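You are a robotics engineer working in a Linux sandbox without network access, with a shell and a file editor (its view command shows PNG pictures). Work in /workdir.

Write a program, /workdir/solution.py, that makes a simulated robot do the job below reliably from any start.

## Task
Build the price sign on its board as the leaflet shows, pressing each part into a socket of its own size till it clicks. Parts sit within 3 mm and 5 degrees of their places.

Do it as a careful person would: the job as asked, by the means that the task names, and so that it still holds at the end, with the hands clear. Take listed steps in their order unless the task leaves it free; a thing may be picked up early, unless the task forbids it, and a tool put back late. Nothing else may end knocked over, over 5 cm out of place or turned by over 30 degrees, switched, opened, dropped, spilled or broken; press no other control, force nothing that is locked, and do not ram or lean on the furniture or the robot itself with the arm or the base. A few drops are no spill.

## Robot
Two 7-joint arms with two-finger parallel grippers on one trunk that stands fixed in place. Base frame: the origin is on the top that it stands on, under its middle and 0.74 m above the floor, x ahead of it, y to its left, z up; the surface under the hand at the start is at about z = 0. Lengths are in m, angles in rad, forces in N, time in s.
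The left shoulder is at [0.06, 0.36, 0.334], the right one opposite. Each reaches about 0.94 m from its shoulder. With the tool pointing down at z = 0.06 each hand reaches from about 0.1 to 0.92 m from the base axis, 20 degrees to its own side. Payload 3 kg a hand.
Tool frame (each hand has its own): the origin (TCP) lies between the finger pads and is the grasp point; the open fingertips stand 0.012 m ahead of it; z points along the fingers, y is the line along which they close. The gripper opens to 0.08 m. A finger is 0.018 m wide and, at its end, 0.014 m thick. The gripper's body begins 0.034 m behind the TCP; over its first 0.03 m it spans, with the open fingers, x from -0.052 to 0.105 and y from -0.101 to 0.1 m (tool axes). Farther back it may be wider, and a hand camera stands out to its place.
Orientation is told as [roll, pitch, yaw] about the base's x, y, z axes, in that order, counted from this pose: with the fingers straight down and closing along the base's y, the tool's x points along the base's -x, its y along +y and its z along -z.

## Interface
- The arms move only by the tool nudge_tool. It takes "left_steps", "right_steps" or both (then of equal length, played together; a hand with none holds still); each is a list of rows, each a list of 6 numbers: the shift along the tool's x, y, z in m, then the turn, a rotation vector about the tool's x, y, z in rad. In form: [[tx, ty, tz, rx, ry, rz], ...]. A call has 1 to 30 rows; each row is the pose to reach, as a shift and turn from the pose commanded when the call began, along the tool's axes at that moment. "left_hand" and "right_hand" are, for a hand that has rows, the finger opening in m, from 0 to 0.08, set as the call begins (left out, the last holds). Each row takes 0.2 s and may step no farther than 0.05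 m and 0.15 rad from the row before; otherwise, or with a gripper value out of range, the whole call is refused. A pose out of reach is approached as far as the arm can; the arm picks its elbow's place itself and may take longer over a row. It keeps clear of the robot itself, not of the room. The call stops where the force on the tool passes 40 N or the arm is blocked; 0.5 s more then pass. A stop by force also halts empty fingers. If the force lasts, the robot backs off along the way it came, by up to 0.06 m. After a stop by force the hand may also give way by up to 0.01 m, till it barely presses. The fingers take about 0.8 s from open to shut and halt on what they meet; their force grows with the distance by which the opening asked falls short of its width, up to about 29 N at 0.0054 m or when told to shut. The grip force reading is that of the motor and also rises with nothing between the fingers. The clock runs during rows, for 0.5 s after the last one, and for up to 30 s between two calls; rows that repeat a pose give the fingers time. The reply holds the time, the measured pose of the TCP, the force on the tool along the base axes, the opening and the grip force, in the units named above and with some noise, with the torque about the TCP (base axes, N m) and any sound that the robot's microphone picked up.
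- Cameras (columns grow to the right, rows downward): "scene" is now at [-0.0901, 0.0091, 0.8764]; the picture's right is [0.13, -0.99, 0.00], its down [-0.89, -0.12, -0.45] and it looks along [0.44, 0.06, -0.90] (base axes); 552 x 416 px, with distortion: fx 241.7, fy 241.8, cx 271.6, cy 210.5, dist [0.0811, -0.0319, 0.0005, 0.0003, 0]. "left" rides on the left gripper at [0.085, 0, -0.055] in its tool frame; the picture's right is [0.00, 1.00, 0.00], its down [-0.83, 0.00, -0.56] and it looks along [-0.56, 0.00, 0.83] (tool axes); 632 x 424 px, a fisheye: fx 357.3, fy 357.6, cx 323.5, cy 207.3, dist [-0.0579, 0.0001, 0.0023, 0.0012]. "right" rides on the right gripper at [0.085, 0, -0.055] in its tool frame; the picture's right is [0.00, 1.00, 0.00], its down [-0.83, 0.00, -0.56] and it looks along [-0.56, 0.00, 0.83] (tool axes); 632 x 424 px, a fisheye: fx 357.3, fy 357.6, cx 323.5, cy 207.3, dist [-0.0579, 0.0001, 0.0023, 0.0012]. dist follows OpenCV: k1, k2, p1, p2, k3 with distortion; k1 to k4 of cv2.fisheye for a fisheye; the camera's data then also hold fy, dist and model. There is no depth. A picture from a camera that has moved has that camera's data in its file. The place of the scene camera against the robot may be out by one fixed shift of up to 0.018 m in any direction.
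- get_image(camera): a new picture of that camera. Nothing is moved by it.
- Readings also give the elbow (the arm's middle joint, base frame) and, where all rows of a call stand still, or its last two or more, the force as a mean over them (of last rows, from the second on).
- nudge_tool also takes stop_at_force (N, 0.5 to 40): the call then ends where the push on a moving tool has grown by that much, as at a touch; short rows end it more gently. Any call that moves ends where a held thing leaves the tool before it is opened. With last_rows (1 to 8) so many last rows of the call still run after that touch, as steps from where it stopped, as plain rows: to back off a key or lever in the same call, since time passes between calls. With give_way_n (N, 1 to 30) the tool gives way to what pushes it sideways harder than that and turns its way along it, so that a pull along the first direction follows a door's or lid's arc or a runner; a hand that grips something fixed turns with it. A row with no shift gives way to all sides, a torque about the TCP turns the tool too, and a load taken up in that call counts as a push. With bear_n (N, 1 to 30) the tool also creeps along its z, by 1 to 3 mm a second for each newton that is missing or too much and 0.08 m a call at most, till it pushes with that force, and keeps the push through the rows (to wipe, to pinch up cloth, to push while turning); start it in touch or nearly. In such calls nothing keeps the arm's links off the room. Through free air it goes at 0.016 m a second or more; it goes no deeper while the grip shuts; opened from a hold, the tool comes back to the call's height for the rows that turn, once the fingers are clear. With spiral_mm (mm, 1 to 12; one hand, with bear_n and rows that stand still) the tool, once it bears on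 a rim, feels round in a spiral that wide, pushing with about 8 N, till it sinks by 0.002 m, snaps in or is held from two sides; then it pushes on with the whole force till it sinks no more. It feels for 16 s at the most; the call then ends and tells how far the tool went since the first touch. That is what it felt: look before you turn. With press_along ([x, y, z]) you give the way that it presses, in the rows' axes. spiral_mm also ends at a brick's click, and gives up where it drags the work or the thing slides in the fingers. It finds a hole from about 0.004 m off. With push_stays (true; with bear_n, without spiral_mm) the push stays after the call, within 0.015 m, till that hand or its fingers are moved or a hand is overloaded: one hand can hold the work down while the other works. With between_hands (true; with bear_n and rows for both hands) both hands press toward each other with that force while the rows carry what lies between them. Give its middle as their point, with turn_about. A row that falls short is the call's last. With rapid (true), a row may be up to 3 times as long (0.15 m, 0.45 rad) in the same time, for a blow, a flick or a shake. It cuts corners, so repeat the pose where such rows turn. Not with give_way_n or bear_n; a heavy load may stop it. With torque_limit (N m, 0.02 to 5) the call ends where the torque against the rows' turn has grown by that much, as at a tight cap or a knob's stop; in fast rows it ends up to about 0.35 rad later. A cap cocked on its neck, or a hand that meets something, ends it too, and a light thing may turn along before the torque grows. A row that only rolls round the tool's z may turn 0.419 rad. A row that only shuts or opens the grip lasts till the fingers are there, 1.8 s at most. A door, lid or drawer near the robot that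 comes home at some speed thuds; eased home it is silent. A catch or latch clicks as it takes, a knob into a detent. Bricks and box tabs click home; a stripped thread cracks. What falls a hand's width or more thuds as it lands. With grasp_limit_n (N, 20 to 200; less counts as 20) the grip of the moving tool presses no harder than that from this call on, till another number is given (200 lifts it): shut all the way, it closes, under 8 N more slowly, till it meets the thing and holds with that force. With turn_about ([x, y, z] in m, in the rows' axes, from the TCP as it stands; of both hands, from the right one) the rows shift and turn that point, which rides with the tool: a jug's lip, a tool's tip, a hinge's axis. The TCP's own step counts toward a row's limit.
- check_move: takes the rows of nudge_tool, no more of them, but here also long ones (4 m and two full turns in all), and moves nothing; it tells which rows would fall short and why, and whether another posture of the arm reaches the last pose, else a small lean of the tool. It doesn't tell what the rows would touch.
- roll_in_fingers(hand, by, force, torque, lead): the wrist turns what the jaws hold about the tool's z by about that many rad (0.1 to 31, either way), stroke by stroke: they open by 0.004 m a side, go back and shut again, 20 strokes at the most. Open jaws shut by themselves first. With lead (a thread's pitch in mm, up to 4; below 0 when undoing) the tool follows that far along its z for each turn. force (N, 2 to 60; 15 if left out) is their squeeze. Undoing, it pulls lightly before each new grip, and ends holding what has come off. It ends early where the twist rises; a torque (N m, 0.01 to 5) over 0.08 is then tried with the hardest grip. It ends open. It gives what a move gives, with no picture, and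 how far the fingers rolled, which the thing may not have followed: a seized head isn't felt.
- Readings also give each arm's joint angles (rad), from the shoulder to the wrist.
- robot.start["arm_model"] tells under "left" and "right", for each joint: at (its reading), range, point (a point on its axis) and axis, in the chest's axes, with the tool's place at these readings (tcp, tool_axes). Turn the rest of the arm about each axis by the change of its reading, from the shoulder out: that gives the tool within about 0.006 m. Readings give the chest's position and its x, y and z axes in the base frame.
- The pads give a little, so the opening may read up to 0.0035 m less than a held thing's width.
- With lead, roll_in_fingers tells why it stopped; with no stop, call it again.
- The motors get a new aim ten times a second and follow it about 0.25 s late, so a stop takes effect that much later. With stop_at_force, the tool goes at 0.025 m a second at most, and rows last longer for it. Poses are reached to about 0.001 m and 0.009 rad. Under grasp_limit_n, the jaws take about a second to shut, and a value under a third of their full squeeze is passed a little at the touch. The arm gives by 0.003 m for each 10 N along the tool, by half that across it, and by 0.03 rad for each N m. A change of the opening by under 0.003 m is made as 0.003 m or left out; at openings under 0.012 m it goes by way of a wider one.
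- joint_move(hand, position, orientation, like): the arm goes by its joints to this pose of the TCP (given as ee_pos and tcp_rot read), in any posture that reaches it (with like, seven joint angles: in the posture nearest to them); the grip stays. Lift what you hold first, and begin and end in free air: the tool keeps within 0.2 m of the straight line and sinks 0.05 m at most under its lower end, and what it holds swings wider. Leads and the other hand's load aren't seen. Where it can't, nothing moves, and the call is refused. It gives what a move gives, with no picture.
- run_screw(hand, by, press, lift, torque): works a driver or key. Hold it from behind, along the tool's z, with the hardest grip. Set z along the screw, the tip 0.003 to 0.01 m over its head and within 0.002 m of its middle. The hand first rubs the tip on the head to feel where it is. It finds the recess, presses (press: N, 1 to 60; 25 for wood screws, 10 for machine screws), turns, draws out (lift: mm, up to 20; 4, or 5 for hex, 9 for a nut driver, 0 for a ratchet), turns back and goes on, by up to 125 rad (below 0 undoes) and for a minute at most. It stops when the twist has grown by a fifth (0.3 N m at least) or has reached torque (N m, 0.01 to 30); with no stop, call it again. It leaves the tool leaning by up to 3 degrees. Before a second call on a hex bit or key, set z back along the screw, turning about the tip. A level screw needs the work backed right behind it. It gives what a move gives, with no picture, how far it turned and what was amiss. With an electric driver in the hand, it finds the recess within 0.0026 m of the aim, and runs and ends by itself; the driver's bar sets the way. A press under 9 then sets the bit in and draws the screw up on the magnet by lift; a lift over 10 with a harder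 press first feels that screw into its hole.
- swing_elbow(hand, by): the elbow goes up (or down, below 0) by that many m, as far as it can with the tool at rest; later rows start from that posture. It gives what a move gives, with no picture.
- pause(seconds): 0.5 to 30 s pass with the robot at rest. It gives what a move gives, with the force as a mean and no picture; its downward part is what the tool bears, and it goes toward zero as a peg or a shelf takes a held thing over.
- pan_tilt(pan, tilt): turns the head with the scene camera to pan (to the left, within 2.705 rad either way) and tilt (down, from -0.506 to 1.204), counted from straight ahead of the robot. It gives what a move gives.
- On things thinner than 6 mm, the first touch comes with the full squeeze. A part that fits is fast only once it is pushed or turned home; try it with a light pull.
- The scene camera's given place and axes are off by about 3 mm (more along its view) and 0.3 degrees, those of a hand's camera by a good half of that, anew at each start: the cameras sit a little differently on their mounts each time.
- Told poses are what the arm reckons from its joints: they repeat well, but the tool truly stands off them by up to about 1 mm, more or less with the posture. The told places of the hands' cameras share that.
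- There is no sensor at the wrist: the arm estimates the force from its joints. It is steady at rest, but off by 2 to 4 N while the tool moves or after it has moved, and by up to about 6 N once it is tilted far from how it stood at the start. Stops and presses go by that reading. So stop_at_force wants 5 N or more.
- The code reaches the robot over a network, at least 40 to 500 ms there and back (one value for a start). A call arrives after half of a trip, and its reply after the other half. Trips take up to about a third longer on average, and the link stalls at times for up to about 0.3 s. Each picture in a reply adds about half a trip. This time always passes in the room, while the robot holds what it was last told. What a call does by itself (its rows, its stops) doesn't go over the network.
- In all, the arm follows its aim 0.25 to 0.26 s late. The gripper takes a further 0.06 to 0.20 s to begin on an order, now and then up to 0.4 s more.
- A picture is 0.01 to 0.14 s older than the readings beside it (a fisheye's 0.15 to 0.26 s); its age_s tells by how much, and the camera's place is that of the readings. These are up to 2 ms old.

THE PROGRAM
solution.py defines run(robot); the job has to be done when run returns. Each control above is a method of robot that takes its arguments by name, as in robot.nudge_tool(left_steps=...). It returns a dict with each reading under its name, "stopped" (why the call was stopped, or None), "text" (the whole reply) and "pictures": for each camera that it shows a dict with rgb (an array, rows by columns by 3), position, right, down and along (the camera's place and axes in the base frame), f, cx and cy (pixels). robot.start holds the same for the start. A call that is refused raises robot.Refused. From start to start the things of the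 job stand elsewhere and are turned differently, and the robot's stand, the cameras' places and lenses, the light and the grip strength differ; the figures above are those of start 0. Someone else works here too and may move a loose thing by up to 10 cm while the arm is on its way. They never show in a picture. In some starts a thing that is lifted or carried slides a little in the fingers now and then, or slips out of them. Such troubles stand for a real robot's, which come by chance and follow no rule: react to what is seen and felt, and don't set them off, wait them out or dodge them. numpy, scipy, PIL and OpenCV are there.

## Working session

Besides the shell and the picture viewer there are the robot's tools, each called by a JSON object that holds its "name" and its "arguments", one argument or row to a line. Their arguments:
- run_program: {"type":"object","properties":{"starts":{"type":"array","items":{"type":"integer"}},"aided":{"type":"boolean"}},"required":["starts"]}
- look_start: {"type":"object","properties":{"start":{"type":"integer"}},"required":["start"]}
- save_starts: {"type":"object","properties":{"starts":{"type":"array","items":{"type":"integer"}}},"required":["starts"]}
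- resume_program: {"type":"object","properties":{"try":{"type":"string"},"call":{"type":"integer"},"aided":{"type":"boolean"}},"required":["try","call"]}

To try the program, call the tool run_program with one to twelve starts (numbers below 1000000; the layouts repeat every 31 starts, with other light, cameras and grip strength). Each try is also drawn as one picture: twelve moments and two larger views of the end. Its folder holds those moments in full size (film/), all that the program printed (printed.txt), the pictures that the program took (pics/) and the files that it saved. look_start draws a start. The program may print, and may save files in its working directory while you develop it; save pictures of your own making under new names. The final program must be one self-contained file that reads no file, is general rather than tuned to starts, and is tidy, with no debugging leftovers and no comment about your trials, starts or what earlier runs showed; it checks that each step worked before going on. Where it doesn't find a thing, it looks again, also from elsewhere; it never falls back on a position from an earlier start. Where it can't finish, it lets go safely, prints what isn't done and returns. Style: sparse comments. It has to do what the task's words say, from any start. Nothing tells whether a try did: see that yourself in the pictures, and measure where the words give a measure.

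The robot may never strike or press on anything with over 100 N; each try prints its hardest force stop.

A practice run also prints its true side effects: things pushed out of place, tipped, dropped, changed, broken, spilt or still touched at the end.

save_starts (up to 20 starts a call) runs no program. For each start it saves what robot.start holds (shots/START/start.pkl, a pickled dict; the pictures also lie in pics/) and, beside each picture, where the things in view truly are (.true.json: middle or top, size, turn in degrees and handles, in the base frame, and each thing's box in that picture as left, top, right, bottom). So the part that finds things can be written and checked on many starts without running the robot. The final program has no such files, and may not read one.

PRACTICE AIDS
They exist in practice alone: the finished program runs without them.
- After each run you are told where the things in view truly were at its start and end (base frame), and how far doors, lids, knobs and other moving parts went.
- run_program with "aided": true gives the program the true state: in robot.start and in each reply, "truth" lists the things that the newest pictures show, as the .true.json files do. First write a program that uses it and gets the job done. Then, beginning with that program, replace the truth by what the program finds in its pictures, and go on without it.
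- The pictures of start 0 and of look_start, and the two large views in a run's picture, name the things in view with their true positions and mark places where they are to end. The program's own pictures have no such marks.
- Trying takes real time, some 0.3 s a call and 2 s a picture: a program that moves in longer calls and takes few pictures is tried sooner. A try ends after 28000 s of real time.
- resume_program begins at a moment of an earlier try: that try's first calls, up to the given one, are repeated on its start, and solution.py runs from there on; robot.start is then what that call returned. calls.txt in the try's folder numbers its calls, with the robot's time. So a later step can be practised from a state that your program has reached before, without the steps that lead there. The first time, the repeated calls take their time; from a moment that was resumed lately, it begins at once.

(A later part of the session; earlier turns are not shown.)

```bash
cd /workdir; cat src/d_things.py src/d_vision.py
```

```text
# ---------------------------------------------------------------- the job's things
# A part's frame: origin under its black foot, x along its length, z up as it sits in its socket.

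LYING, UPRIGHT, UPTURNED = range(3)
FOOT, RIM, BOARD = 6 * MM, 24 * MM, np.array([240, 195]) * MM


class Kind:
    def __init__(self, name, colour, size, foot, sockets, solids, waist=None, trim=()):
        self.name, self.colour = name, colour
        self.length, self.width, self.height = np.array(size) * MM
        self.foot, self.finned = np.array(foot) * MM, waist is not None
        self.waist = waist * MM if self.finned else self.width
        self.shape = Shape([box(*foot, (0, 6), 'black')] + solids, MM)
        self.cloud = self.shape.surface(1600)
        self.sockets = [pose([x * MM, y * MM, -FOOT]) @ spin('z', np.radians(a)) for x, y, a in sockets]
        self.middle = np.array([0, 0, self.height / 2])
        self.turns = [spin('z', a) for a in np.arange(0, 6, np.pi / 2 if size[0] == size[1] else np.pi)]
        lean = np.arctan2(self.width - self.waist, 2 * (self.height - 8.5 * MM))
        self.rests = [self.resting(spin('x', a)) for a in (np.pi / 2 + lean, 0, np.pi)[:2 if lean else 3]]
        self.blunt = len(self.shape.V) == 8 * len(self.shape.solids)
        self.shape.solids += trim  # It hides edges, but bears nothing.

    def resting(self, T):
        """The same attitude, with the part on the ground and the middle of its main piece over the origin."""
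        x, y, _ = apply(T, max(self.shape.solids, key=lambda s: np.ptp(s.V[:, 2])).V).mean(0)
        return shifted(T, [-x, -y, -apply(T, self.shape.V)[:, 2].min()])

    def attitude(self, T):
        return int(np.argmax([max(rest[2, :3] @ (T @ turn)[2, :3] for turn in self.turns) for rest in self.rests]))

    def put(self, T):
        """The pose at rest on the table that is nearest to this one."""
        rest = self.rests[self.attitude(T)]
        T = max((T @ turn for turn in self.turns), key=lambda S: rest[2, :3] @ S[2, :3])
        return aimed(apply(T, inv(rest)[:3, 3]) * [1, 1, 0], UP, T[:3, 0]) @ rest

    def like(self, T, other):
        """Of the poses that look the same as T, the one nearest to the other."""
        return min((T @ turn for turn in self.turns), key=lambda S: turned(S, other))


def bar(name, colour, length, width, sockets):
    a, b = length / 2, width / 2
    head = prism([(a, 0), (a - b, b), (b - a, b), (-a, 0), (b - a, -b), (a - b, -b)], 'z', (6, 18), colour)
    return Kind(name, colour, (length, width, 18), (length - width - 2, width - 3), sockets, [head])


def digit(x, y, across, up):
    return ([(x, y + k * up, 0) for k in (-1, 0, 1)],
            [(x + i * across / 2, y + j * up / 2, 90) for i in (-1, 1) for j in (-1, 1)])


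LARGE, SMALL = digit(-66, -14, 54, 68), digit(42, -29, 44, 54)
FIN = prism([(-38, 8.5), (-38, 30), (-28, 42), (28, 42), (38, 30), (38, 8.5)], 'y', (-2, 2), 'black')
# In the leaflet's order; sockets in mm and degrees from the board's middle.
KINDS = [bar('short red bar', 'red', 50, 14, LARGE[0]),
         bar('long red bar', 'red', 64, 14, LARGE[1]),
         bar('short green bar', 'green', 40, 12, SMALL[0]),
         bar('long green bar', 'green', 50, 12, SMALL[1]),
         Kind('blue driver', 'blue', (44, 18, 20), (36, 14), [(101, -27, 90)],
              [box(43.4, 17.4, (6, 19.5), 'blue'), box(32, 14, (19.5, 20), 'metal')],
              trim=[box(34, 13, (19.5, 23), 'metal')]),
         Kind('yellow dot', 'yellow', (14, 14, 18), (10, 10), [(-8, -82, 0)], [box(14, 14, (6, 18), 'yellow')]),
         Kind('visor', 'black', (76, 16, 42), (68, 12), [(-66, 84, 0), (42, 55, 0)],
              [box(76, 16, (6, 8.5), 'black'), FIN], waist=4)]


def rim_walls(kind, socket):
    for turn, (a, b) in zip(range(4), itertools.cycle([kind.foot / MM / 2 + 0.3, kind.foot[::-1] / MM / 2 + 0.3])):
        wall = prism([(a, 0), (a + 2, 0), (a + 2, 6), (a + 1.2, 6), (a, 4.8)], 'y', (-b - 2, b + 2), 'white')
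        yield wall.moved(socket @ spin('z', turn * np.pi / 2))


# The board's frame lies at the top of its rims.
PLATE = box(*BOARD / MM, (-24, -6), 'board')
HANDLE = KINDS[3].sockets[1]
RIMS = [wall for kind in KINDS for socket in kind.sockets for wall in rim_walls(kind, socket)]

OCTAGON = np.array([(np.cos(a), np.sin(a)) for a in (np.arange(8) + 0.5) * np.pi / 4]) / np.cos(np.pi / 8)
MAST = [prism(OCTAGON * 51, 'z', (0, 66), 'hand'), box((-110, 74), 56, (84, 108), 'hand'),
        prism(OCTAGON * 17, 'z', (0, 900), 'hand').moved(pose([0, 0, 0.1]) @ spin('y', -0.24))]
CIRCLE = np.array([(np.cos(a), np.sin(a)) for a in np.arange(16) * np.pi / 8])
FLANGE = [(-150, -75), (15, -94), (40, -65), (40, 65), (15, 94), (-150, 75)]
ARM_FEET = [solid.moved(pose([0.06, 0.36 * s, 0])) for s in (-1, 1)
            for solid in (prism(CIRCLE * 76, 'z', (0, 140), 'hand'), prism(FLANGE, 'z', (0, 20), 'hand'))]
# Points of the hand, and how far the robot keeps each from the axis of an arm's foot.
GUARDED = np.array([(0, 75, -55, 127), (0, -75, -55, 127), (88, 0, -72, 122), (5, 0, -61, 160),
                    (3, 60, -122, 136), (3, -60, -122, 136)]) * MM
# The leaflet's frame lies in the middle of its lower edge, x pointing to its back.
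STAND = [(-2, 0), (146, 266), (195, 266), (195, 0)]
SURROUNDS = [box((208, 900), 4000, (0, 2000), 'white'), box(1600, (720, 2000), (0, 100), 'white'),
             box(1600, (-2000, -720), (0, 100), 'white')]
UNSEEN = [box((330, 900), 4000, (0, 280), 'white'), box((-50, 900), 4000, (0, 120), 'white'),
          box((745, 900), 4000, (0, 2000), 'white')]

LENS = aimed([0.085, 0, -0.055], [-0.085, 0, 0.125], [0, 1, 0])
PAD_OUTLINE = np.array([(-9.25, -4.6), (10.0, -4.6), (9.85, 9.27), (-8, 9.27)])
OPEN_PADS = Shape([prism(PAD_OUTLINE * k, 'y', (s * a, s * b), colour) for s in (-1, 1)
                   for k, a, b, colour in ((1, 42.45, 48.65, 'pad'), (1.01, 39.95, 42.95, 'hand'))], 0.7 * MM)
PALM = [prism([(-24, -34), (24, -34), (32, -55), (32, -100), (-32, -100), (-32, -55)], 'y', (-101, 101), 'hand'),
        box((-52, -32), 28, (-66, -46), 'pad')]
STALK = [prism([(92, -38), (106, -59), (84, -74), (70, -53)], 'y', (-16, 16), 'pad'),
         prism([(30, -92), (30, -80), (76, -58), (80, -70)], 'y', (-7, 7), 'pad')]


def fingers(opening):
    out = []
    for s in (-1, 1):
        for yz, x, colour in (([(0, -4.6), (8.7, -4.6), (8.7, 12), (0, 12)], 9, 'pad'),
                              ([(8.7, -4.6), (15, -4.6), (13.5, 12), (8.7, 12)], 9, 'hand'),
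                              ([(6, -4.6), (15, -4.6), (26, -22), (26, -34), (10, -34)], 10.5, 'hand')):
            out.append(prism([(s * (opening / MM / 2 + y), z) for y, z in yz], 'x', (-x, x), colour))
    return out


# ---------------------------------------------------------------- finding things

Part = namedtuple('Part', 'kind T score')
FAINT = 2.2


def middle(part):
    return apply(part.T, part.kind.middle)


def distance(a, b):
    return np.linalg.norm((a - b)[:2])


def disc(n):
    return cv2.getStructuringElement(cv2.MORPH_ELLIPSE, (n, n))


def chart(low, high, step, z):
    x, y = (np.arange(a, b, step) for a, b in zip(low, high))
    return np.stack(np.broadcast_arrays(x[:, None], y, z), -1)


def overhead(view, P, solids=()):
    """The picture laid onto a grid of points, and where it shows them."""
    uv = np.float32(view.project(P))
    coarse = P[2::5, 2::5]
    shown = cv2.erode(np.uint8(view.shows(coarse.reshape(-1, 3), solids).reshape(coarse.shape[:2])), np.ones((3, 3)))
    return (cv2.remap(view.tinted, uv[..., 0], uv[..., 1], cv2.INTER_LINEAR),
            cv2.resize(shown, P.shape[1::-1], interpolation=cv2.INTER_NEAREST) > 0)


def mosaic(views, P):
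    """Each point's colour from the view that sees it most steeply."""
    picture, best = np.ones(P.shape, np.float32), np.zeros(P.shape[:2])
    for view in views:
        colours, shown = overhead(view, P, MAST)
        steep = shown * unit(view.eye - P)[..., 2]
        picture[steep > best], best = colours[steep > best], np.maximum(best, steep)
    return picture, best > 0


def match(picture, P, pattern, radius, angle):
    """At each place, the picture's mean in a turned pattern's first area less that in its second, if it has one."""
    step = P[1, 0, 0] - P[0, 0, 0]
    n = int(radius / step)
    G = apply(spin('z', -angle), chart([-n * step] * 2, [(n + 0.5) * step] * 2, step, 0.0))
    weights = sum(sign * area / area.sum() for sign, area in zip((1, -1), pattern(G)))
    picture = cv2.copyMakeBorder(np.float32(picture), n, n, n, n, cv2.BORDER_REPLICATE)
    return cv2.matchTemplate(picture, np.float32(weights), cv2.TM_CCORR)


def peak(score, P, angle):
    return score.max(), pose(P[np.unravel_index(score.argmax(), score.shape)]) @ spin('z', angle)


def beyond(P, size):
    return (abs(P[..., :2]) - np.asarray(size) / 2).max(-1)


def board_guesses(views, P, bare):
    """Poses at which a dark plate is seen, this share of it with pale rims; the best first."""
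    picture, shown = mosaic(views, P)
    dark = np.clip(0.62 - cv2.erode(picture[..., 2], disc(5)), -0.2, 0.2) * shown
    light = np.log(cv2.GaussianBlur(picture.max(2), (0, 0), 0.8) + 0.1)
    ridges = np.clip(light - cv2.blur(light, (7, 7)), -0.2, 0.4) * bare

    def plate(G):
        out = beyond(G, BOARD)
        return (out < 0) * (1 + 2 * (out > -0.015)), (out > 0.004) & (out < 0.02)

    def rims(G):
        off = np.min([abs(beyond(apply(inv(S), G), k.foot) - 1.3 * MM) for k in KINDS for S in k.sockets], axis=0)
        return off < 2 * MM, (off > 2 * MM) & (off < 8 * MM)

    found = [peak(match(dark, P, plate, 0.18, a) + match(ridges, P, rims, 0.18, a), P, a)
             for a in np.arange(0, 6.28, 0.05)]
    return [T for _, T in sorted(found, key=lambda f: -f[0])]


def paper(views, P):
    """How much each point looks like paper rather than the blue table, and where any view shows it."""
    picture, shown = mosaic(views, P)
    pale = np.clip(np.log((picture[..., 0] + 0.05) / (picture[..., 2] + 0.05)) / 0.2, 0, 1)
    return pale * (picture[..., 0] > 0.45) * (chroma(picture).max(2) < 0.42) * shown, shown


def find_leaflet(views, P, board):
    """The middle of the lower edge of the leaflet that stands behind the board, after its score."""
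    def edge(G):
        strip = beyond(G - [0.008, 0, 0], (0.016, 0.432)) < 0
        return strip, ~strip & (beyond(G, (0.032, 0.52)) < 0)

    pale, near = paper(views, P)[0], (abs(P[..., 1] - board[1, 3]) < 0.35) & (P[..., 0] > board[0, 3])
    found = [peak(match(pale, P, edge, 0.27, a) * near, P, a) for a in np.arange(-0.3, 0.3, 0.012)]
    return max(found, key=lambda f: f[0])


def find_stands(views, leaflet):
    """Solids for the leaflet and for whatever else stands in line with it."""
    G = chart([0.002, -0.9], [0.021, 0.9], 2 * MM, 0.0)
    pale, shown = paper(views, apply(leaflet, G))
    table = ndimage.median_filter(paper(views, apply(leaflet, G - [0.06, 0, 0]))[0].mean(0), 75)
    y = G[0, :, 1]
    taken = (pale.mean(0) > 0.5 + 0.45 * table) | ~shown.all(0) | (abs(y) > 0.64) | (abs(y) < 0.21)
    taken = ndimage.binary_closing(ndimage.binary_opening(taken, np.ones(12)), np.ones(25))
    return [prism(STAND, 'y', (y[run][0] / MM - 4, y[run][-1] / MM + 4), 'paper').moved(leaflet)
            for run, in ndimage.find_objects(ndimage.label(taken)[0])]


def find_edge(views, leaflet):
    """How far to the left of the leaflet's middle the blue table ends."""
    G = chart([-0.3, 0.5], [0, 0.72], 3 * MM, 0.0)
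    picture, shown = mosaic(views, apply(leaflet, G))
    r, g, b = np.moveaxis(chroma(picture), -1, 0)
    other = ((g - (r + b) / 2 > 0.03) | (picture.mean(2) < 0.3)) & shown
    return G[0, np.argmax(np.r_[other.sum(0) > 0.5 * shown.sum(0) + 5, True]) - 1, 1]


def morph(mask, operation, size):
    return cv2.morphologyEx(np.uint8(mask), operation, disc(size)) > 0


def colour_masks(picture, gain=1.0):
    """Where each colour is seen; a gain lets fainter ones pass."""
    r, g, b = np.moveaxis(chroma(gain * picture + (1 - gain) * picture.mean(2, keepdims=True)), -1, 0)
    return {'red': (r > 0.46) & (g < 0.255), 'yellow': (b < 0.17) & (g > 0.28) & (r > 0.39),
            'green': (g > 0.385) & (r < 0.33), 'blue': (b - r > 0.04 * gain) & (b - g > 0.035 * gain)}


def patches(picture):
    """For each colour, where it is plain to see and the faint pixels that join those."""
    plain, faint = colour_masks(picture), colour_masks(picture, FAINT)
    joined = {c: morph(m | faint[c], cv2.MORPH_CLOSE, 1 if c == 'blue' else 5) for c, m in plain.items()}
    return {c: ndimage.binary_propagation(m, np.ones((3, 3)), joined[c]) for c, m in plain.items()}


def convex(mask):
    out = np.zeros(mask.shape, np.uint8)
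    for border in cv2.findContours(np.uint8(mask), cv2.RETR_EXTERNAL, cv2.CHAIN_APPROX_SIMPLE)[0]:
        cv2.fillConvexPoly(out, cv2.convexHull(border), 1)
    return out > 0


class Blobs:
    """What stands out from the table in one view, on a chart with a pixel for each millimetre."""

    def __init__(self, view, centre, radius, solids):
        self.view, self.P = view, chart(centre[:2] - radius - 0.06, centre[:2] + radius + 0.06, MM, 0.009)
        picture, self.shown = overhead(view, self.P, solids)
        picture = cv2.GaussianBlur(picture, (0, 0), 0.8)
        self.masks = patches(picture)
        self.bodies = {c: convex(morph(m, cv2.MORPH_CLOSE, 9 if c == 'blue' else 1)) for c, m in self.masks.items()}
        light = cv2.medianBlur(np.minimum(picture[..., 2], 1.2), 5)
        around = cv2.morphologyEx(light, cv2.MORPH_CLOSE, np.ones((65, 65)))
        self.masks['black'] = (picture[..., 2] < 0.58 * around) & ~np.any(list(self.masks.values()), axis=0)
        self.bodies['black'] = self.masks['black'] & self.shown & ~np.any(list(self.bodies.values()), axis=0)
        self.near = np.linalg.norm(self.P[..., :2] - centre[:2], axis=2) < radius

    def __iter__(self):
        """Each blob's colour and points."""
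        for colour, mask in self.bodies.items():
            solid = morph(mask, cv2.MORPH_OPEN, 15 if colour == 'black' else 5)
            n, labels, _, middles = cv2.connectedComponentsWithStats(np.uint8(solid))
            for i in range(1, n):
                own, (u, v) = labels == i, middles[i].astype(int)
                if self.near[v, u] and own.sum() > 70 and self.shown[own].mean() > 0.3:
                    yield colour, self.P[own]

    def overlap(self, kind, T):
        """How well the part's own colours cover what is seen about it."""
        P = self.P[::2, ::2]
        off = np.linalg.norm(P[..., :2] - apply(T, kind.middle)[:2], axis=2)
        reach = (off < kind.length / 2 + 0.03) & self.shown[::2, ::2]
        colours = first_hit(kind.shape.at(T), self.view.eye, unit(P[reach] - self.view.eye))[1]
        main, black = (self.masks[c][::2, ::2][reach] for c in (kind.colour, 'black'))
        agree = (black & (colours == 'black')) | (main & (colours == kind.colour)) | (~main & (colours == 'metal'))
        close = cdist(P[reach], P[reach][colours != '']).min(1, initial=1) < 6 * MM
        return agree.sum() / (((main & close) | (colours != '')).sum() + 1)

    def centred(self, kind, T, points):
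        """The pose, shifted so that the part's colour is seen where these points are."""
        V = np.vstack([s.V for s in kind.shape.solids if s.colour == kind.colour])
        for _ in range(2):
            seen = self.view.ground(self.view.project(apply(T, V)), points[0, 2])
            m = cv2.moments(cv2.convexHull(np.float32(seen[:, :2] / MM)))
            T = shifted(T, [*(points.mean(0)[:2] - np.array([m['m10'], m['m01']]) / m['m00'] * MM), 0])
        return T

    def identify(self, colour, points, known):
        """The part that explains a blob best; it may be one of the known."""
        spread, axes = np.linalg.eigh(np.cov(points[:, :2].T))
        start = pose([*points.mean(0)[:2], 0]) @ spin('z', np.arctan2(axes[1, 1], axes[0, 1]))
        pixel = np.linalg.norm(points.mean(0) - self.view.eye) / self.view.pic['f']
        reaches = np.maximum(np.array([4, 2.5, 1.5]) * MM / pixel, 2)
        guesses = [(p.kind, settle(self.view, p.kind, p.kind.put(p.T), reaches)) for p in known
                   if p.kind.colour == colour and distance(middle(p), points.mean(0)) < 0.03]
        for kind in KINDS:
            if kind.colour != colour or abs(np.sqrt(12 * spread[1]) - kind.length) > 0.025:
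                continue
            turns = np.arange(0, 6.2, np.pi / 6 if len(kind.turns) == 4 else np.pi)
            for rest in kind.rests:
                for turn in turns if rest is kind.rests[0] else turns[:len(turns) // len(kind.turns)]:
                    T = self.centred(kind, start @ spin('z', turn) @ rest, points)
                    guesses.append((kind, settle(self.view, kind, T, reaches)))
        guesses.sort(key=lambda g: -g[1].score)
        guesses = [(kind, settle(self.view, kind, f.T, (3, 2))) for kind, f in guesses[:4]]
        parts = [Part(kind, f.T, f.score * self.overlap(kind, f.T)) for kind, f in guesses]
        return max(parts, key=lambda p: p.score, default=None)


def settle(view, kind, T, reaches):
    """Fit a part that rests on a level surface."""
    return fit(view, kind.shape, T, [4 * MM, 4 * MM, 0, 0, 0, 0.15], view.solids, reaches, pose(apply(T, kind.middle)))


def locate(view, kind, T, hand, sigma, others=()):
    """Fit a part in a hand's fingers, where it may have slid or swung."""
    others = view.solids + list(others)
    best = fit(view, kind.shape, T, sigma, others, frame=hand)
    if best.score < 0.75:
        for x, z, swing in itertools.product((0, -0.005, 0.005), (0, -0.004, 0.004), (0, -0.25, 0.25)):
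            start = hand @ twist([x, 0, z, 0, swing, 0]) @ inv(hand) @ T
            f = fit(view, kind.shape, start, sigma * np.array([2, 1, 2, 1, 3, 1]), others, (12, 8, 5, 3, 2, 2), hand)
            if f.score > best.score + 0.1 and f.score * f.count > 1.1 * best.score * best.count:
                best = f
    return best
```

```bash
cd /workdir; cat src/d_world.py; cat dev/pics.py; cat dev/locs.py; ls runs/032_start100 | head -20; cd dev; python3 pics.py 032_start100 1010 1022 1154 1053
```

```text
# ---------------------------------------------------------------- what is known of the table

class Bench:
    def __init__(self):
        self.board, self.leaflet, self.edge, self.stands = None, None, None, []
        self.loose, self.strays, self.seated = [], [], []
        self.rims = Shape(RIMS, 2 * MM, above=-3 * MM)
        self.shape = self.rims

    def seat(self, kind, socket):
        self.seated.append((kind, socket))
        self.shape = self.rims.joined([(k.shape, S) for k, S in self.seated])

    def free_sockets(self, kind):
        return [S for S in kind.sockets if not any(S is other for _, other in self.seated)]

    def on_board(self, p, margin=0.0):
        return beyond(apply(inv(self.board), p), BOARD) < margin

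    def furniture(self):
        if self.leaflet is None:
            return MAST + ARM_FEET + UNSEEN
        return MAST + ARM_FEET + self.stands + [s.moved(pose(self.leaflet[:3, 3])) for s in SURROUNDS]

    def sign(self, board):
        return [PLATE.moved(board)] + [s for k, S in self.seated for s in k.shape.at(board @ S)[1:]]

    def things(self, without=None):
        out = self.furniture() + self.strays + [s for p in self.loose if p is not without for s in p.kind.shape.at(p.T)]
        if self.leaflet is not None:
            out += self.sign(self.board)
            out += [box(*k.foot / MM + 5, (0, 6), 'white').moved(self.board @ S) for k in KINDS for S in k.sockets]
        return out

    def scenery(self, doubted):
        """What a camera should see, but for the parts in doubt."""
        rims = [s.moved(self.board) for kind in KINDS for S in self.free_sockets(kind) for s in rim_walls(kind, S)]
        parts = [(k, self.board @ S) for k, S in self.seated] + [(p.kind, p.T) for p in self.loose if not doubted(p)]
        pieces = [s for k, T in parts for s in k.shape.at(T)]
        return MAST + ARM_FEET + self.stands + [PLATE.moved(self.board)] + rims + pieces

    def clutter(self, without=None, give=0.0):
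        return Clutter(self.things(without), give=give)

    def low_things(self, without=None):
        return Clutter([s for s in self.things(without) if s.V[:, 2].min() < 0.02], floor=-1.0)

    def airspace(self):
        """The clutter for long moves, which pass over all low things, known or not."""
        out = [s for s in self.things() if s.V[:, 2].max() > 0.04] + [box(4000, 4000, (0, 28), 'white')]
        return Clutter(out + ([] if self.leaflet is None else [box(*BOARD / MM, (-24, 14), 'white').moved(self.board)]))

    def fit_board(self, view, T, others=(), slack=4 * MM, reaches=(10, 6, 4, 2, 2)):
        sigma = slack * np.array([1, 1, 0.5, 2, 2, 8])
        return fit(view, self.shape, T, sigma, view.solids + list(others), reaches)

    def find_board(self, views, P):
        """Search these views for the board; tells whether it was found."""
        best = Fit(None, 0.6, 0, None)
        for guess in board_guesses(views, P, 1 - len(self.seated) / 18)[:3]:
            for view in sorted(views, key=lambda v: distance(v.eye, guess[:3, 3]))[:3]:
                for T in (guess, guess @ spin('z', np.pi)):
                    f = self.fit_board(view, T, reaches=(6, 4, 3, 2, 2))
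                    best = f if f.score > best.score and f.count > 250 else best
        if best.T is not None:
            self.board = aimed([*best.T[:2, 3], RIM], UP, best.T[:3, 0])
        return best.T is not None

    def note(self, view, centre, radius):
        """Bring the list of loose parts up to date about this point. Returns those seen."""
        hidden = MAST + self.stands + [box(*BOARD / MM + 2, (-24, 0), 'white').moved(self.board)]
        blobs = Blobs(view, centre, radius, hidden)
        close = np.linalg.norm(view.eye - centre) < 0.33
        found = [(colour, points, blobs.identify(colour, points, self.loose)) for colour, points in blobs]
        seen = [p for _, _, p in found if p is not None and p.score > 0.35 and self.is_ours(middle(p))]

        def in_sight(P):
            return distance(P.mean(0), centre) < radius - 0.01 and view.shows(P, hidden).all()

        def gone(old):
            there = any(c == old.kind.colour and distance(P.mean(0), middle(old)) < 0.02 for c, P, _ in found)
            return not there and in_sight(apply(old.T, old.kind.shape.V))

        self.loose = [old for old in self.loose if not gone(old)]
        for new in seen:
            self.add(new, 0.25 * close)
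        if view.eye[2] > 0.2:
            odd = [P for colour, P, p in found if len(P) > (400 if colour == 'black' else 100)]
            self.strays = [s for s in self.strays if not in_sight(s.V * [1, 1, 0])] + [heap(P) for P in odd]
        self.strays = [s for s in self.strays if not any(explains(p, s) for p in self.loose)]
        return seen

    def find_fallen(self, kind, views, trust, rng):
        """The part that best explains these views, and the free socket that it stands in; each may be None."""
        scenery = self.scenery(lambda p: p.kind.colour == kind.colour and p.score <= trust)
        traces = [Trace(view, kind, scenery, self.is_ours) for view in views]
        part = best_fit(traces, scenery, rng)
        rate, socket = max(((rating(traces, (self.board @ S)[None])[0], S) for S in self.free_sockets(kind)),
                           key=lambda r: r[0])
        return part, socket if part and rate > max(0.8 * part.score, 0.05) else None

    def behind(self, eye, P):
        """The share of these points that an eye sees against the dark board."""
        return np.isfinite(box(*BOARD / MM + 20, (-24, 12), 'board').moved(self.board).depth(eye, unit(P - eye))).mean()

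    def is_ours(self, P, margin=0.0):
        """Which points lie over the table; the margin keeps off its back and off the next station on the right."""
        x, y, _ = np.moveaxis(apply(inv(self.leaflet), P), -1, 0)
        return (P[..., 0] > 0) & (x < 0.25 - margin) & (y > margin - 0.57) & (y < self.edge - 0.012)

    def fence(self, P):
        """How far these points lie inside the room from which a part would fall within reach."""
        x, y, z = apply(inv(self.leaflet), P).T
        return np.min([-0.07 - x, P[:, 0] - 0.15, self.edge - 0.13 - y, y + 0.42, 0.25 - z], axis=0)

    def add(self, new, bonus=1.0):
        reach = max(0.02, 0.45 * new.kind.length * new.kind.finned)
        same = [old for old in self.loose
                if distance(middle(old), middle(new)) < (reach if old.kind.colour == new.kind.colour else 0.01)]
        if all(new.score + bonus >= old.score for old in same):
            self.forget(*same)
            self.loose.append(new)

    def forget(self, *parts):
        self.loose = [old for old in self.loose if not any(old is p for p in parts)]

    def stock(self, kind):
        """The likeliest loose parts of a kind, as many as are still wanted."""
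        return sorted((p for p in self.loose if p.kind is kind), key=lambda p: -p.score)[:len(self.free_sockets(kind))]

    def lacks(self, kind, trust):
        return sum(p.score > trust for p in self.stock(kind)) < len(self.free_sockets(kind))


def explains(part, stray):
    return distance(stray.V.mean(0), middle(part)) <= part.kind.length / 2 + 0.015


def heap(points):
    """A low box about points that show something unknown."""
    corners = cv2.boxPoints(cv2.minAreaRect(np.float32(points[:, :2] / MM)))
    return prism(corners.round(1).astype(float), 'z', (0, 30), 'white')
from common import *
ims=[]
for a in sys.argv[1:]:
    if '_' in a: run=a; continue
    v,d=dview(vfile(run,int(a))); im=(255*(v.rgb/255)**0.8).astype(np.uint8).copy(); cv2.putText(im,a,(5,20),0,0.7,(255,255,0),2); ims.append(im)
n=3 if len(ims)>4 else 2
while len(ims)%n: ims.append(ims[0]*0)
cv2.imwrite('/workdir/dev/m0.png',np.vstack([np.hstack(ims[i:i+n]) for i in range(0,len(ims),n)])[...,::-1])
import re,glob,sys,numpy as np
for f in sorted(sum((glob.glob(f'/workdir/runs/{p}/log.txt') for p in sys.argv[1:]),[])):
    kind='';n=0
    for l in open(f):
        m=re.match(r'(\d+) \[',l); n=int(m[1]) if m else n
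        m=re.search(r'# choose.*cost \S+ (.*?)/',l); kind=m[1] if m else kind
        m=re.search(r'# locate \S+ (\S+) n=(\d+) \[(.*)\]',l)
        if m:
            v=np.array(m[3].split(),float)
            if abs(v[3:]).max()>70 or abs(v[:3]).max()>2.5: print(f.split('/')[3],n,kind,m[1],m[2],v.round(1).tolist())
calls.txt
film
film.png
log.txt
pics
printed.txt
solution.py
v0004_look.pkl
v0006_look.pkl
v0008_look.pkl
v0010_look.pkl
v0013_look.pkl
v0015_look.pkl
v0017_look.pkl
v0019_look.pkl
v0023_come_over.pkl
v0032_hand_over.pkl
v0041_sight.pkl
v0044_sight.pkl
v0049_confirm.pklTraceback (most recent call last):
  File "/workdir/dev/pics.py", line 5, in <module>
    v,d=dview(vfile(run,int(a))); im=(255*(v.rgb/255)**0.8).astype(np.uint8).copy(); cv2.putText(im,a,(5,20),0,0.7,(255,255,0),2); ims.append(im)
              ~~~~~^^^^^^^^^^^^
  File "/workdir/dev/common.py", line 49, in vfile
    def vfile(run,n): return glob.glob(f'/workdir/runs/{run}/v{n:04d}_*.pkl')[0]
                             ~~~~~~~~~~~~~~~~~~~~~~~~~~~~~~~~~~~~~~~~~~~~~~~~^^^
IndexError: list index out of range
```

```bash
cd /workdir/dev; python3 pics.py 032_start100 412 416 480 428; cat common.py; cat ../src/c_cam.py
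```

```text
import pickle,sys,glob,json,time,os
SRC=os.environ.get('SRC','/workdir/src')
def use(*names):
    exec(compile(''.join(open(f'{SRC}/{n}.py').read() for n in names),'src','exec'),globals())
import os
use(*sorted(f[:-3] for f in os.listdir(SRC) if f.endswith('.py')))
np.set_printoptions(precision=2,suppress=True,linewidth=170)
def toolpose(o,side): return pose(o[side+'_ee_pos'],Rotation.from_euler('xyz',o[side+'_tcp_rot']).as_matrix()@DOWN)
def snapview(f):
    o=pickle.load(open(f,'rb')); side=list(o['pictures'])[0]; return View(o['pictures'][side]),o,side
def overlay(v,items,s=3,pad=25,gamma=0.6,whole=False):
    pts=[]
    for shape,T,others in items:
        P,n,c=outline(v,shape,T,others); pts.append(v.project(apply(T,P)))
    pts=np.vstack(pts); lo=np.maximum(pts.min(0)-pad,0).astype(int); hi=np.minimum(pts.max(0)+pad,v.size).astype(int)
    if whole: lo,hi=np.array([0,0]),v.size
    im=(255*(v.rgb[lo[1]:hi[1],lo[0]:hi[0]]/255)**gamma).astype(np.uint8); im=cv2.resize(im,None,fx=s,fy=s,interpolation=cv2.INTER_CUBIC)
    for p in pts: cv2.circle(im,tuple((((p-lo+0.5)*s-0.5)*16).astype(int)),16,(255,255,0),-1,cv2.LINE_AA,4)
    return im
from mont import mont
def draw(v,solids,s=1.5,im=None,col=(255,0,0)):
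    if im is None: im=cv2.resize((255*(v.rgb/255)**0.6).astype(np.uint8),None,fx=s,fy=s,interpolation=cv2.INTER_CUBIC)
    for so in solids:
        for a,b,_,_ in so.edges():
            P=np.linspace(a,b,20); ok=(unit(P-v.eye)@v.T[:3,2])>0.3
            if ok.sum()>1: cv2.polylines(im,[((v.project(P[ok])+0.5)*s).astype(np.int32)],False,col,1)
    return im
def loadview(f):
    d=pickle.load(open(f,'rb')); return View(d['pic'],d['T'])
def surveyview(f):
    d=pickle.load(open(f,'rb')); so=[];B=[]
    for side,q in d['q'].items():
        c=Chain(side); own=side==d['side']; T=d['tool'] if own else c.tool(q)
        so+=[s.moved(T) for s in fingers(0.08)+PALM+([] if own else STALK)]; B.append(np.c_[c.balls(q)[0],RADIUS][FRAME<(6 if own else 8)])
    return View(d['pic'],d['T'],so,np.vstack(B))
def truth(n):
    tr=[]
    for f in glob.glob(f'/workdir/shots/{n%31}/pics/*.true.json'):
        for t in json.load(open(f))['things']:
            if not any(np.allclose(t['centre'],u['centre']) for u in tr): tr.append(t)
    return tr
def heading(T): return np.arctan2(T[1,0],T[0,0])
def dview(f):
    d=pickle.load(open(f,'rb')); so=[];B=[]
    for side,q in d['q'].items():
        c=Chain(side); own=side==d['side']; T=d['tools'][side]
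        so+=[s.moved(T) for s in fingers(d['opening'][side])+PALM+([] if own else STALK)]; B.append(np.c_[c.balls(q)[0],RADIUS][FRAME<(6 if own else 8)])
    return View(d['pic'],d['T'],so,np.vstack(B)),d
def vfile(run,n): return glob.glob(f'/workdir/runs/{run}/v{n:04d}_*.pkl')[0]
def bench_of(d):
    b=Bench(); b.board,b.leaflet=d['board'],d['leaflet']; b.edge=d.get('edge',0.535); b.stands=[prism(STAND,'y',(-228,228),'paper').moved(b.leaflet)]
    for k,S in d['seated']: b.seat(KINDS[k],[s for s in KINDS[k].sockets if np.allclose(s,S)][0])
    return b
def pp(p): return f'{p.kind.name}/{p.kind.attitude(p.T)} {middle(p) * 1e3} {np.degrees(np.arctan2(p.T[1, 0], p.T[0, 0])):.0f} s={p.score:.2f}'


# ---------------------------------------------------------------- pictures

class View:
    """A picture with its camera. Colours are taken relative to the table's."""

    def __init__(self, pic, T=None, solids=(), balls=()):
        self.pic, self.rgb = pic, np.asarray(pic['rgb'], np.float32)
        self.size = np.array(self.rgb.shape[1::-1])
        self.T = aimed(pic['position'], pic['along'], pic['right']) if T is None else T
        self.solids, self.balls, self.cache = list(solids), balls, {}
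        r, g, b = np.log(cv2.blur(self.rgb, (3, 3))[::4, ::4].reshape(-1, 3).T + 4)
        table = (b - r > 0.14) & (b - r < 0.6) & (abs(g - (r + b) / 2) < 0.12) & (b > 4)
        tint = np.exp(np.median([r[table], g[table], b[table]], axis=1)) if table.mean() > 0.03 else (90, 108, 126)
        self.tinted = self.rgb / np.float32(tint)
        self.even = self.tinted / np.maximum(cv2.blur(self.tinted.mean(2), (61, 61)), 0.4)[..., None]

    @property
    def eye(self):
        return self.T[:3, 3]

    def project(self, P):
        q = (np.asarray(P) - self.eye) @ self.T[:3, :3]
        c, k = self.pic, self.pic['dist']
        if c['model'] == 'fisheye':
            r = np.hypot(q[..., 0], q[..., 1]) + 1e-12
            t = np.minimum(np.arctan2(r, q[..., 2]), 1.5)
            g = t * np.polyval([k[3], k[2], k[1], k[0], 1], t * t) / r
            x, y = q[..., 0] * g, q[..., 1] * g
        else:
            x, y = (q[..., i] / np.maximum(q[..., 2], 1e-3) for i in (0, 1))
            r2 = np.minimum(x * x + y * y, 2.5)
            g = np.polyval([k[4], k[1], k[0], 1], r2)
            x, y = (x * g + 2 * k[2] * x * y + k[3] * (r2 + 2 * x * x),
                    y * g + k[2] * (r2 + 2 * y * y) + 2 * k[3] * x * y)
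        return np.stack([c['f'] * x + c['cx'], c['fy'] * y + c['cy']], -1)

    def rays(self, uv):
        c = self.pic
        K = np.array([[c['f'], 0, c['cx']], [0, c['fy'], c['cy']], [0, 0, 1]])
        undo = cv2.fisheye.undistortPoints if c['model'] == 'fisheye' else cv2.undistortPoints
        xy = undo(np.array(uv, float).reshape(-1, 1, 2), K, np.array(c['dist'], float))[:, 0]
        return unit(np.c_[xy, np.ones(len(xy))]) @ self.T[:3, :3].T

    def ground(self, uv, z=0.0):
        d = self.rays(uv)
        return self.eye + d * ((z - self.eye[2]) / np.minimum(d[:, 2], -1e-3))[:, None]

    def holds(self, uv, margin=2):
        return ((uv > margin) & (uv < self.size - 1 - margin)).all(-1)

    def shows(self, P, solids=()):
        """Which of these points lie in the picture, hidden neither by the robot nor by these solids."""
        far, rays = np.linalg.norm(P - self.eye, axis=1), unit(P - self.eye)
        free = self.holds(self.project(P), 6) & (rays @ self.T[:3, 2] > 0.56)
        for ball in self.balls:
            along = np.clip(rays @ (ball[:3] - self.eye), 0, far)
            free &= np.linalg.norm(self.eye + rays * along[:, None] - ball[:3], axis=1) > ball[3]
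        free[free] = first_hit(self.solids + list(solids), self.eye, rays[free])[0] > far[free]
        return free

    def signal(self, colour):
        """A picture that is high on things of this colour."""
        if colour not in self.cache:
            source = chroma(self.tinted) if colour == 'blue' else self.even
            self.cache[colour] = cv2.GaussianBlur(source @ np.float32(SIGNAL[colour]), (0, 0), 0.7)
        return self.cache[colour]


SIGNAL = {'red': (0.8, -0.8, 0), 'green': (-0.8, 1.6, -0.8), 'yellow': (0.2, 0.7, -1), 'blue': (-1, -2.5, 3.5),
          'black': (-0.2, -0.5, -0.8), 'white': (0.3, 0.3, 0.3), 'pad': (-0.2, -0.5, -0.8)}


def chroma(picture):
    return picture / (picture.sum(-1, keepdims=True) + 0.2)


def sample(img, uv):
    return ndimage.map_coordinates(img, [uv[..., 1], uv[..., 0]], order=1, mode='nearest')


def first_hit(solids, eye, rays, miss=9.0):
    """The distance along each ray to the nearest solid, and its colour."""
    depth, colour = np.full(len(rays), float(miss)), np.full(len(rays), '', 'U6')
    for s in solids:
        corners = unit(s.V - eye)
        axis = corners.mean(0)
        cone = (corners @ axis).min()
        near = np.flatnonzero((rays @ axis >= cone) | (cone <= 0))
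        if len(near):
            d = s.depth(eye, rays[near])
            colour[near[d < depth[near]]] = s.colour
            depth[near] = np.minimum(depth[near], d)
    return depth, colour


def outline(view, shape, T, others=()):
    """Edge points where the shape is seen against another colour, their outward normals and signals."""
    eye = apply(inv(T), view.eye)
    look = unit(shape.P - eye)
    keep = (look * shape.n1).sum(1) * (look * shape.n2).sum(1) < 0
    keep &= view.holds(view.project(apply(T, shape.P)), 4) & (abs((look * shape.along).sum(1)) < 0.97)
    P, colour = shape.P[keep], shape.colour[keep]
    out = unit(np.cross(look[keep], shape.along[keep]))
    out *= np.sign((out * (shape.n1 + shape.n2)[keep]).sum(1))[:, None]
    far = np.linalg.norm(P - eye, axis=1)
    solids = shape.solids + [s.moved(inv(T)) for s in others]
    depth, inner = first_hit(solids, eye, unit(P - 0.03 * MM * out - eye))
    behind, outer = first_hit(solids, eye, unit(P + out * far[:, None] / 250 - eye))
    ok = (depth > far - MM) & (inner == colour) & (outer != colour)
    ok &= ~np.isin(outer, ('hand', 'pad', 'metal')) | (behind > far + 5 * MM)
    ok &= ~((colour == 'black') & np.isin(outer, ('pad', 'board')))
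    P, out, colour, outer = P[ok], out[ok], colour[ok], outer[ok]
    uv = view.project(apply(T, P))
    along = unit(view.project(apply(T, P + 0.1 * MM * shape.along[keep][ok])) - uv)
    normal = along[:, ::-1] * [1, -1]
    normal *= np.sign((normal * (view.project(apply(T, P + 0.1 * MM * out)) - uv)).sum(1))[:, None]
    flip = (colour == 'black') & np.isin(outer, ('red', 'green', 'yellow'))
    normal[flip] *= -1
    return P, normal, np.where(flip, outer, colour)


def find_edges(view, uv, normal, colour, reach):
    """Offset along each normal of the nearest strong fall in that colour's signal, and its steepness."""
    s = np.arange(-reach - 1.5, reach + 1.6, 0.5)
    profile = np.zeros((len(uv), len(s)))
    for c in set(colour):
        m = colour == c
        profile[m] = sample(view.signal(c), uv[m, None] + s[:, None] * normal[m, None])
    fall, s = (profile[:, :-4] - profile[:, 4:]) / 2, s[2:-2]
    peak = (fall[:, 1:-1] >= fall[:, :-2]) & (fall[:, 1:-1] >= fall[:, 2:])
    score = fall[:, 1:-1] * peak * np.exp(-0.5 * (s[1:-1] / reach) ** 2)
    i, k = np.arange(len(uv)), score.argmax(1) + 1
    a, b, c = fall[i, k - 1], fall[i, k], fall[i, k + 1]
    return s[k] + 0.25 * np.clip((a - c) / np.minimum(a - 2 * b + c, -1e-9), -1, 1), np.where(score.max(1) > 0, b, 0)


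Fit = namedtuple('Fit', 'T score count spread')


def fit(view, shape, T, sigma, others=(), reaches=(8, 5, 3, 2, 2), frame=None):
    """Pull the shape's outline onto the picture's edges. Sigma limits the six motions about the frame's axes."""
    frame = T if frame is None else frame
    sigma, x, local = np.maximum(sigma, 1e-7), np.zeros(6), inv(frame) @ T
    for reach in reaches:
        P, normal, colour = outline(view, shape, T, others)
        if len(P) < 12:
            return Fit(T, 0.0, len(P), sigma)
        uv = view.project(apply(T, P))
        offset, steep = find_edges(view, uv, normal, colour, reach)
        J = np.stack([((view.project(apply(frame @ twist(x + e) @ local, P)) - uv) * normal).sum(1) / 1e-5
                      for e in np.eye(6) * 1e-5], 1)
        trust, step = np.clip(steep / 0.04, 0, 1) ** 2, np.zeros(6)
        for scale in (reach, reach / 2, reach / 3, reach / 4):
            w = trust / (1 + ((offset - J @ step) / scale) ** 2) ** 2
            H = J.T @ (J * w[:, None]) + np.diag(sigma ** -2.0)
            step = np.linalg.solve(H, J.T @ (w * offset) - x / sigma ** 2)
        x = x + step
        T = frame @ twist(x) @ local
    score = np.mean(trust * np.exp(-0.5 * (offset - J @ step) ** 2))
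    return Fit(T, score, len(P), np.sqrt(np.diag(np.linalg.inv(H))))
```

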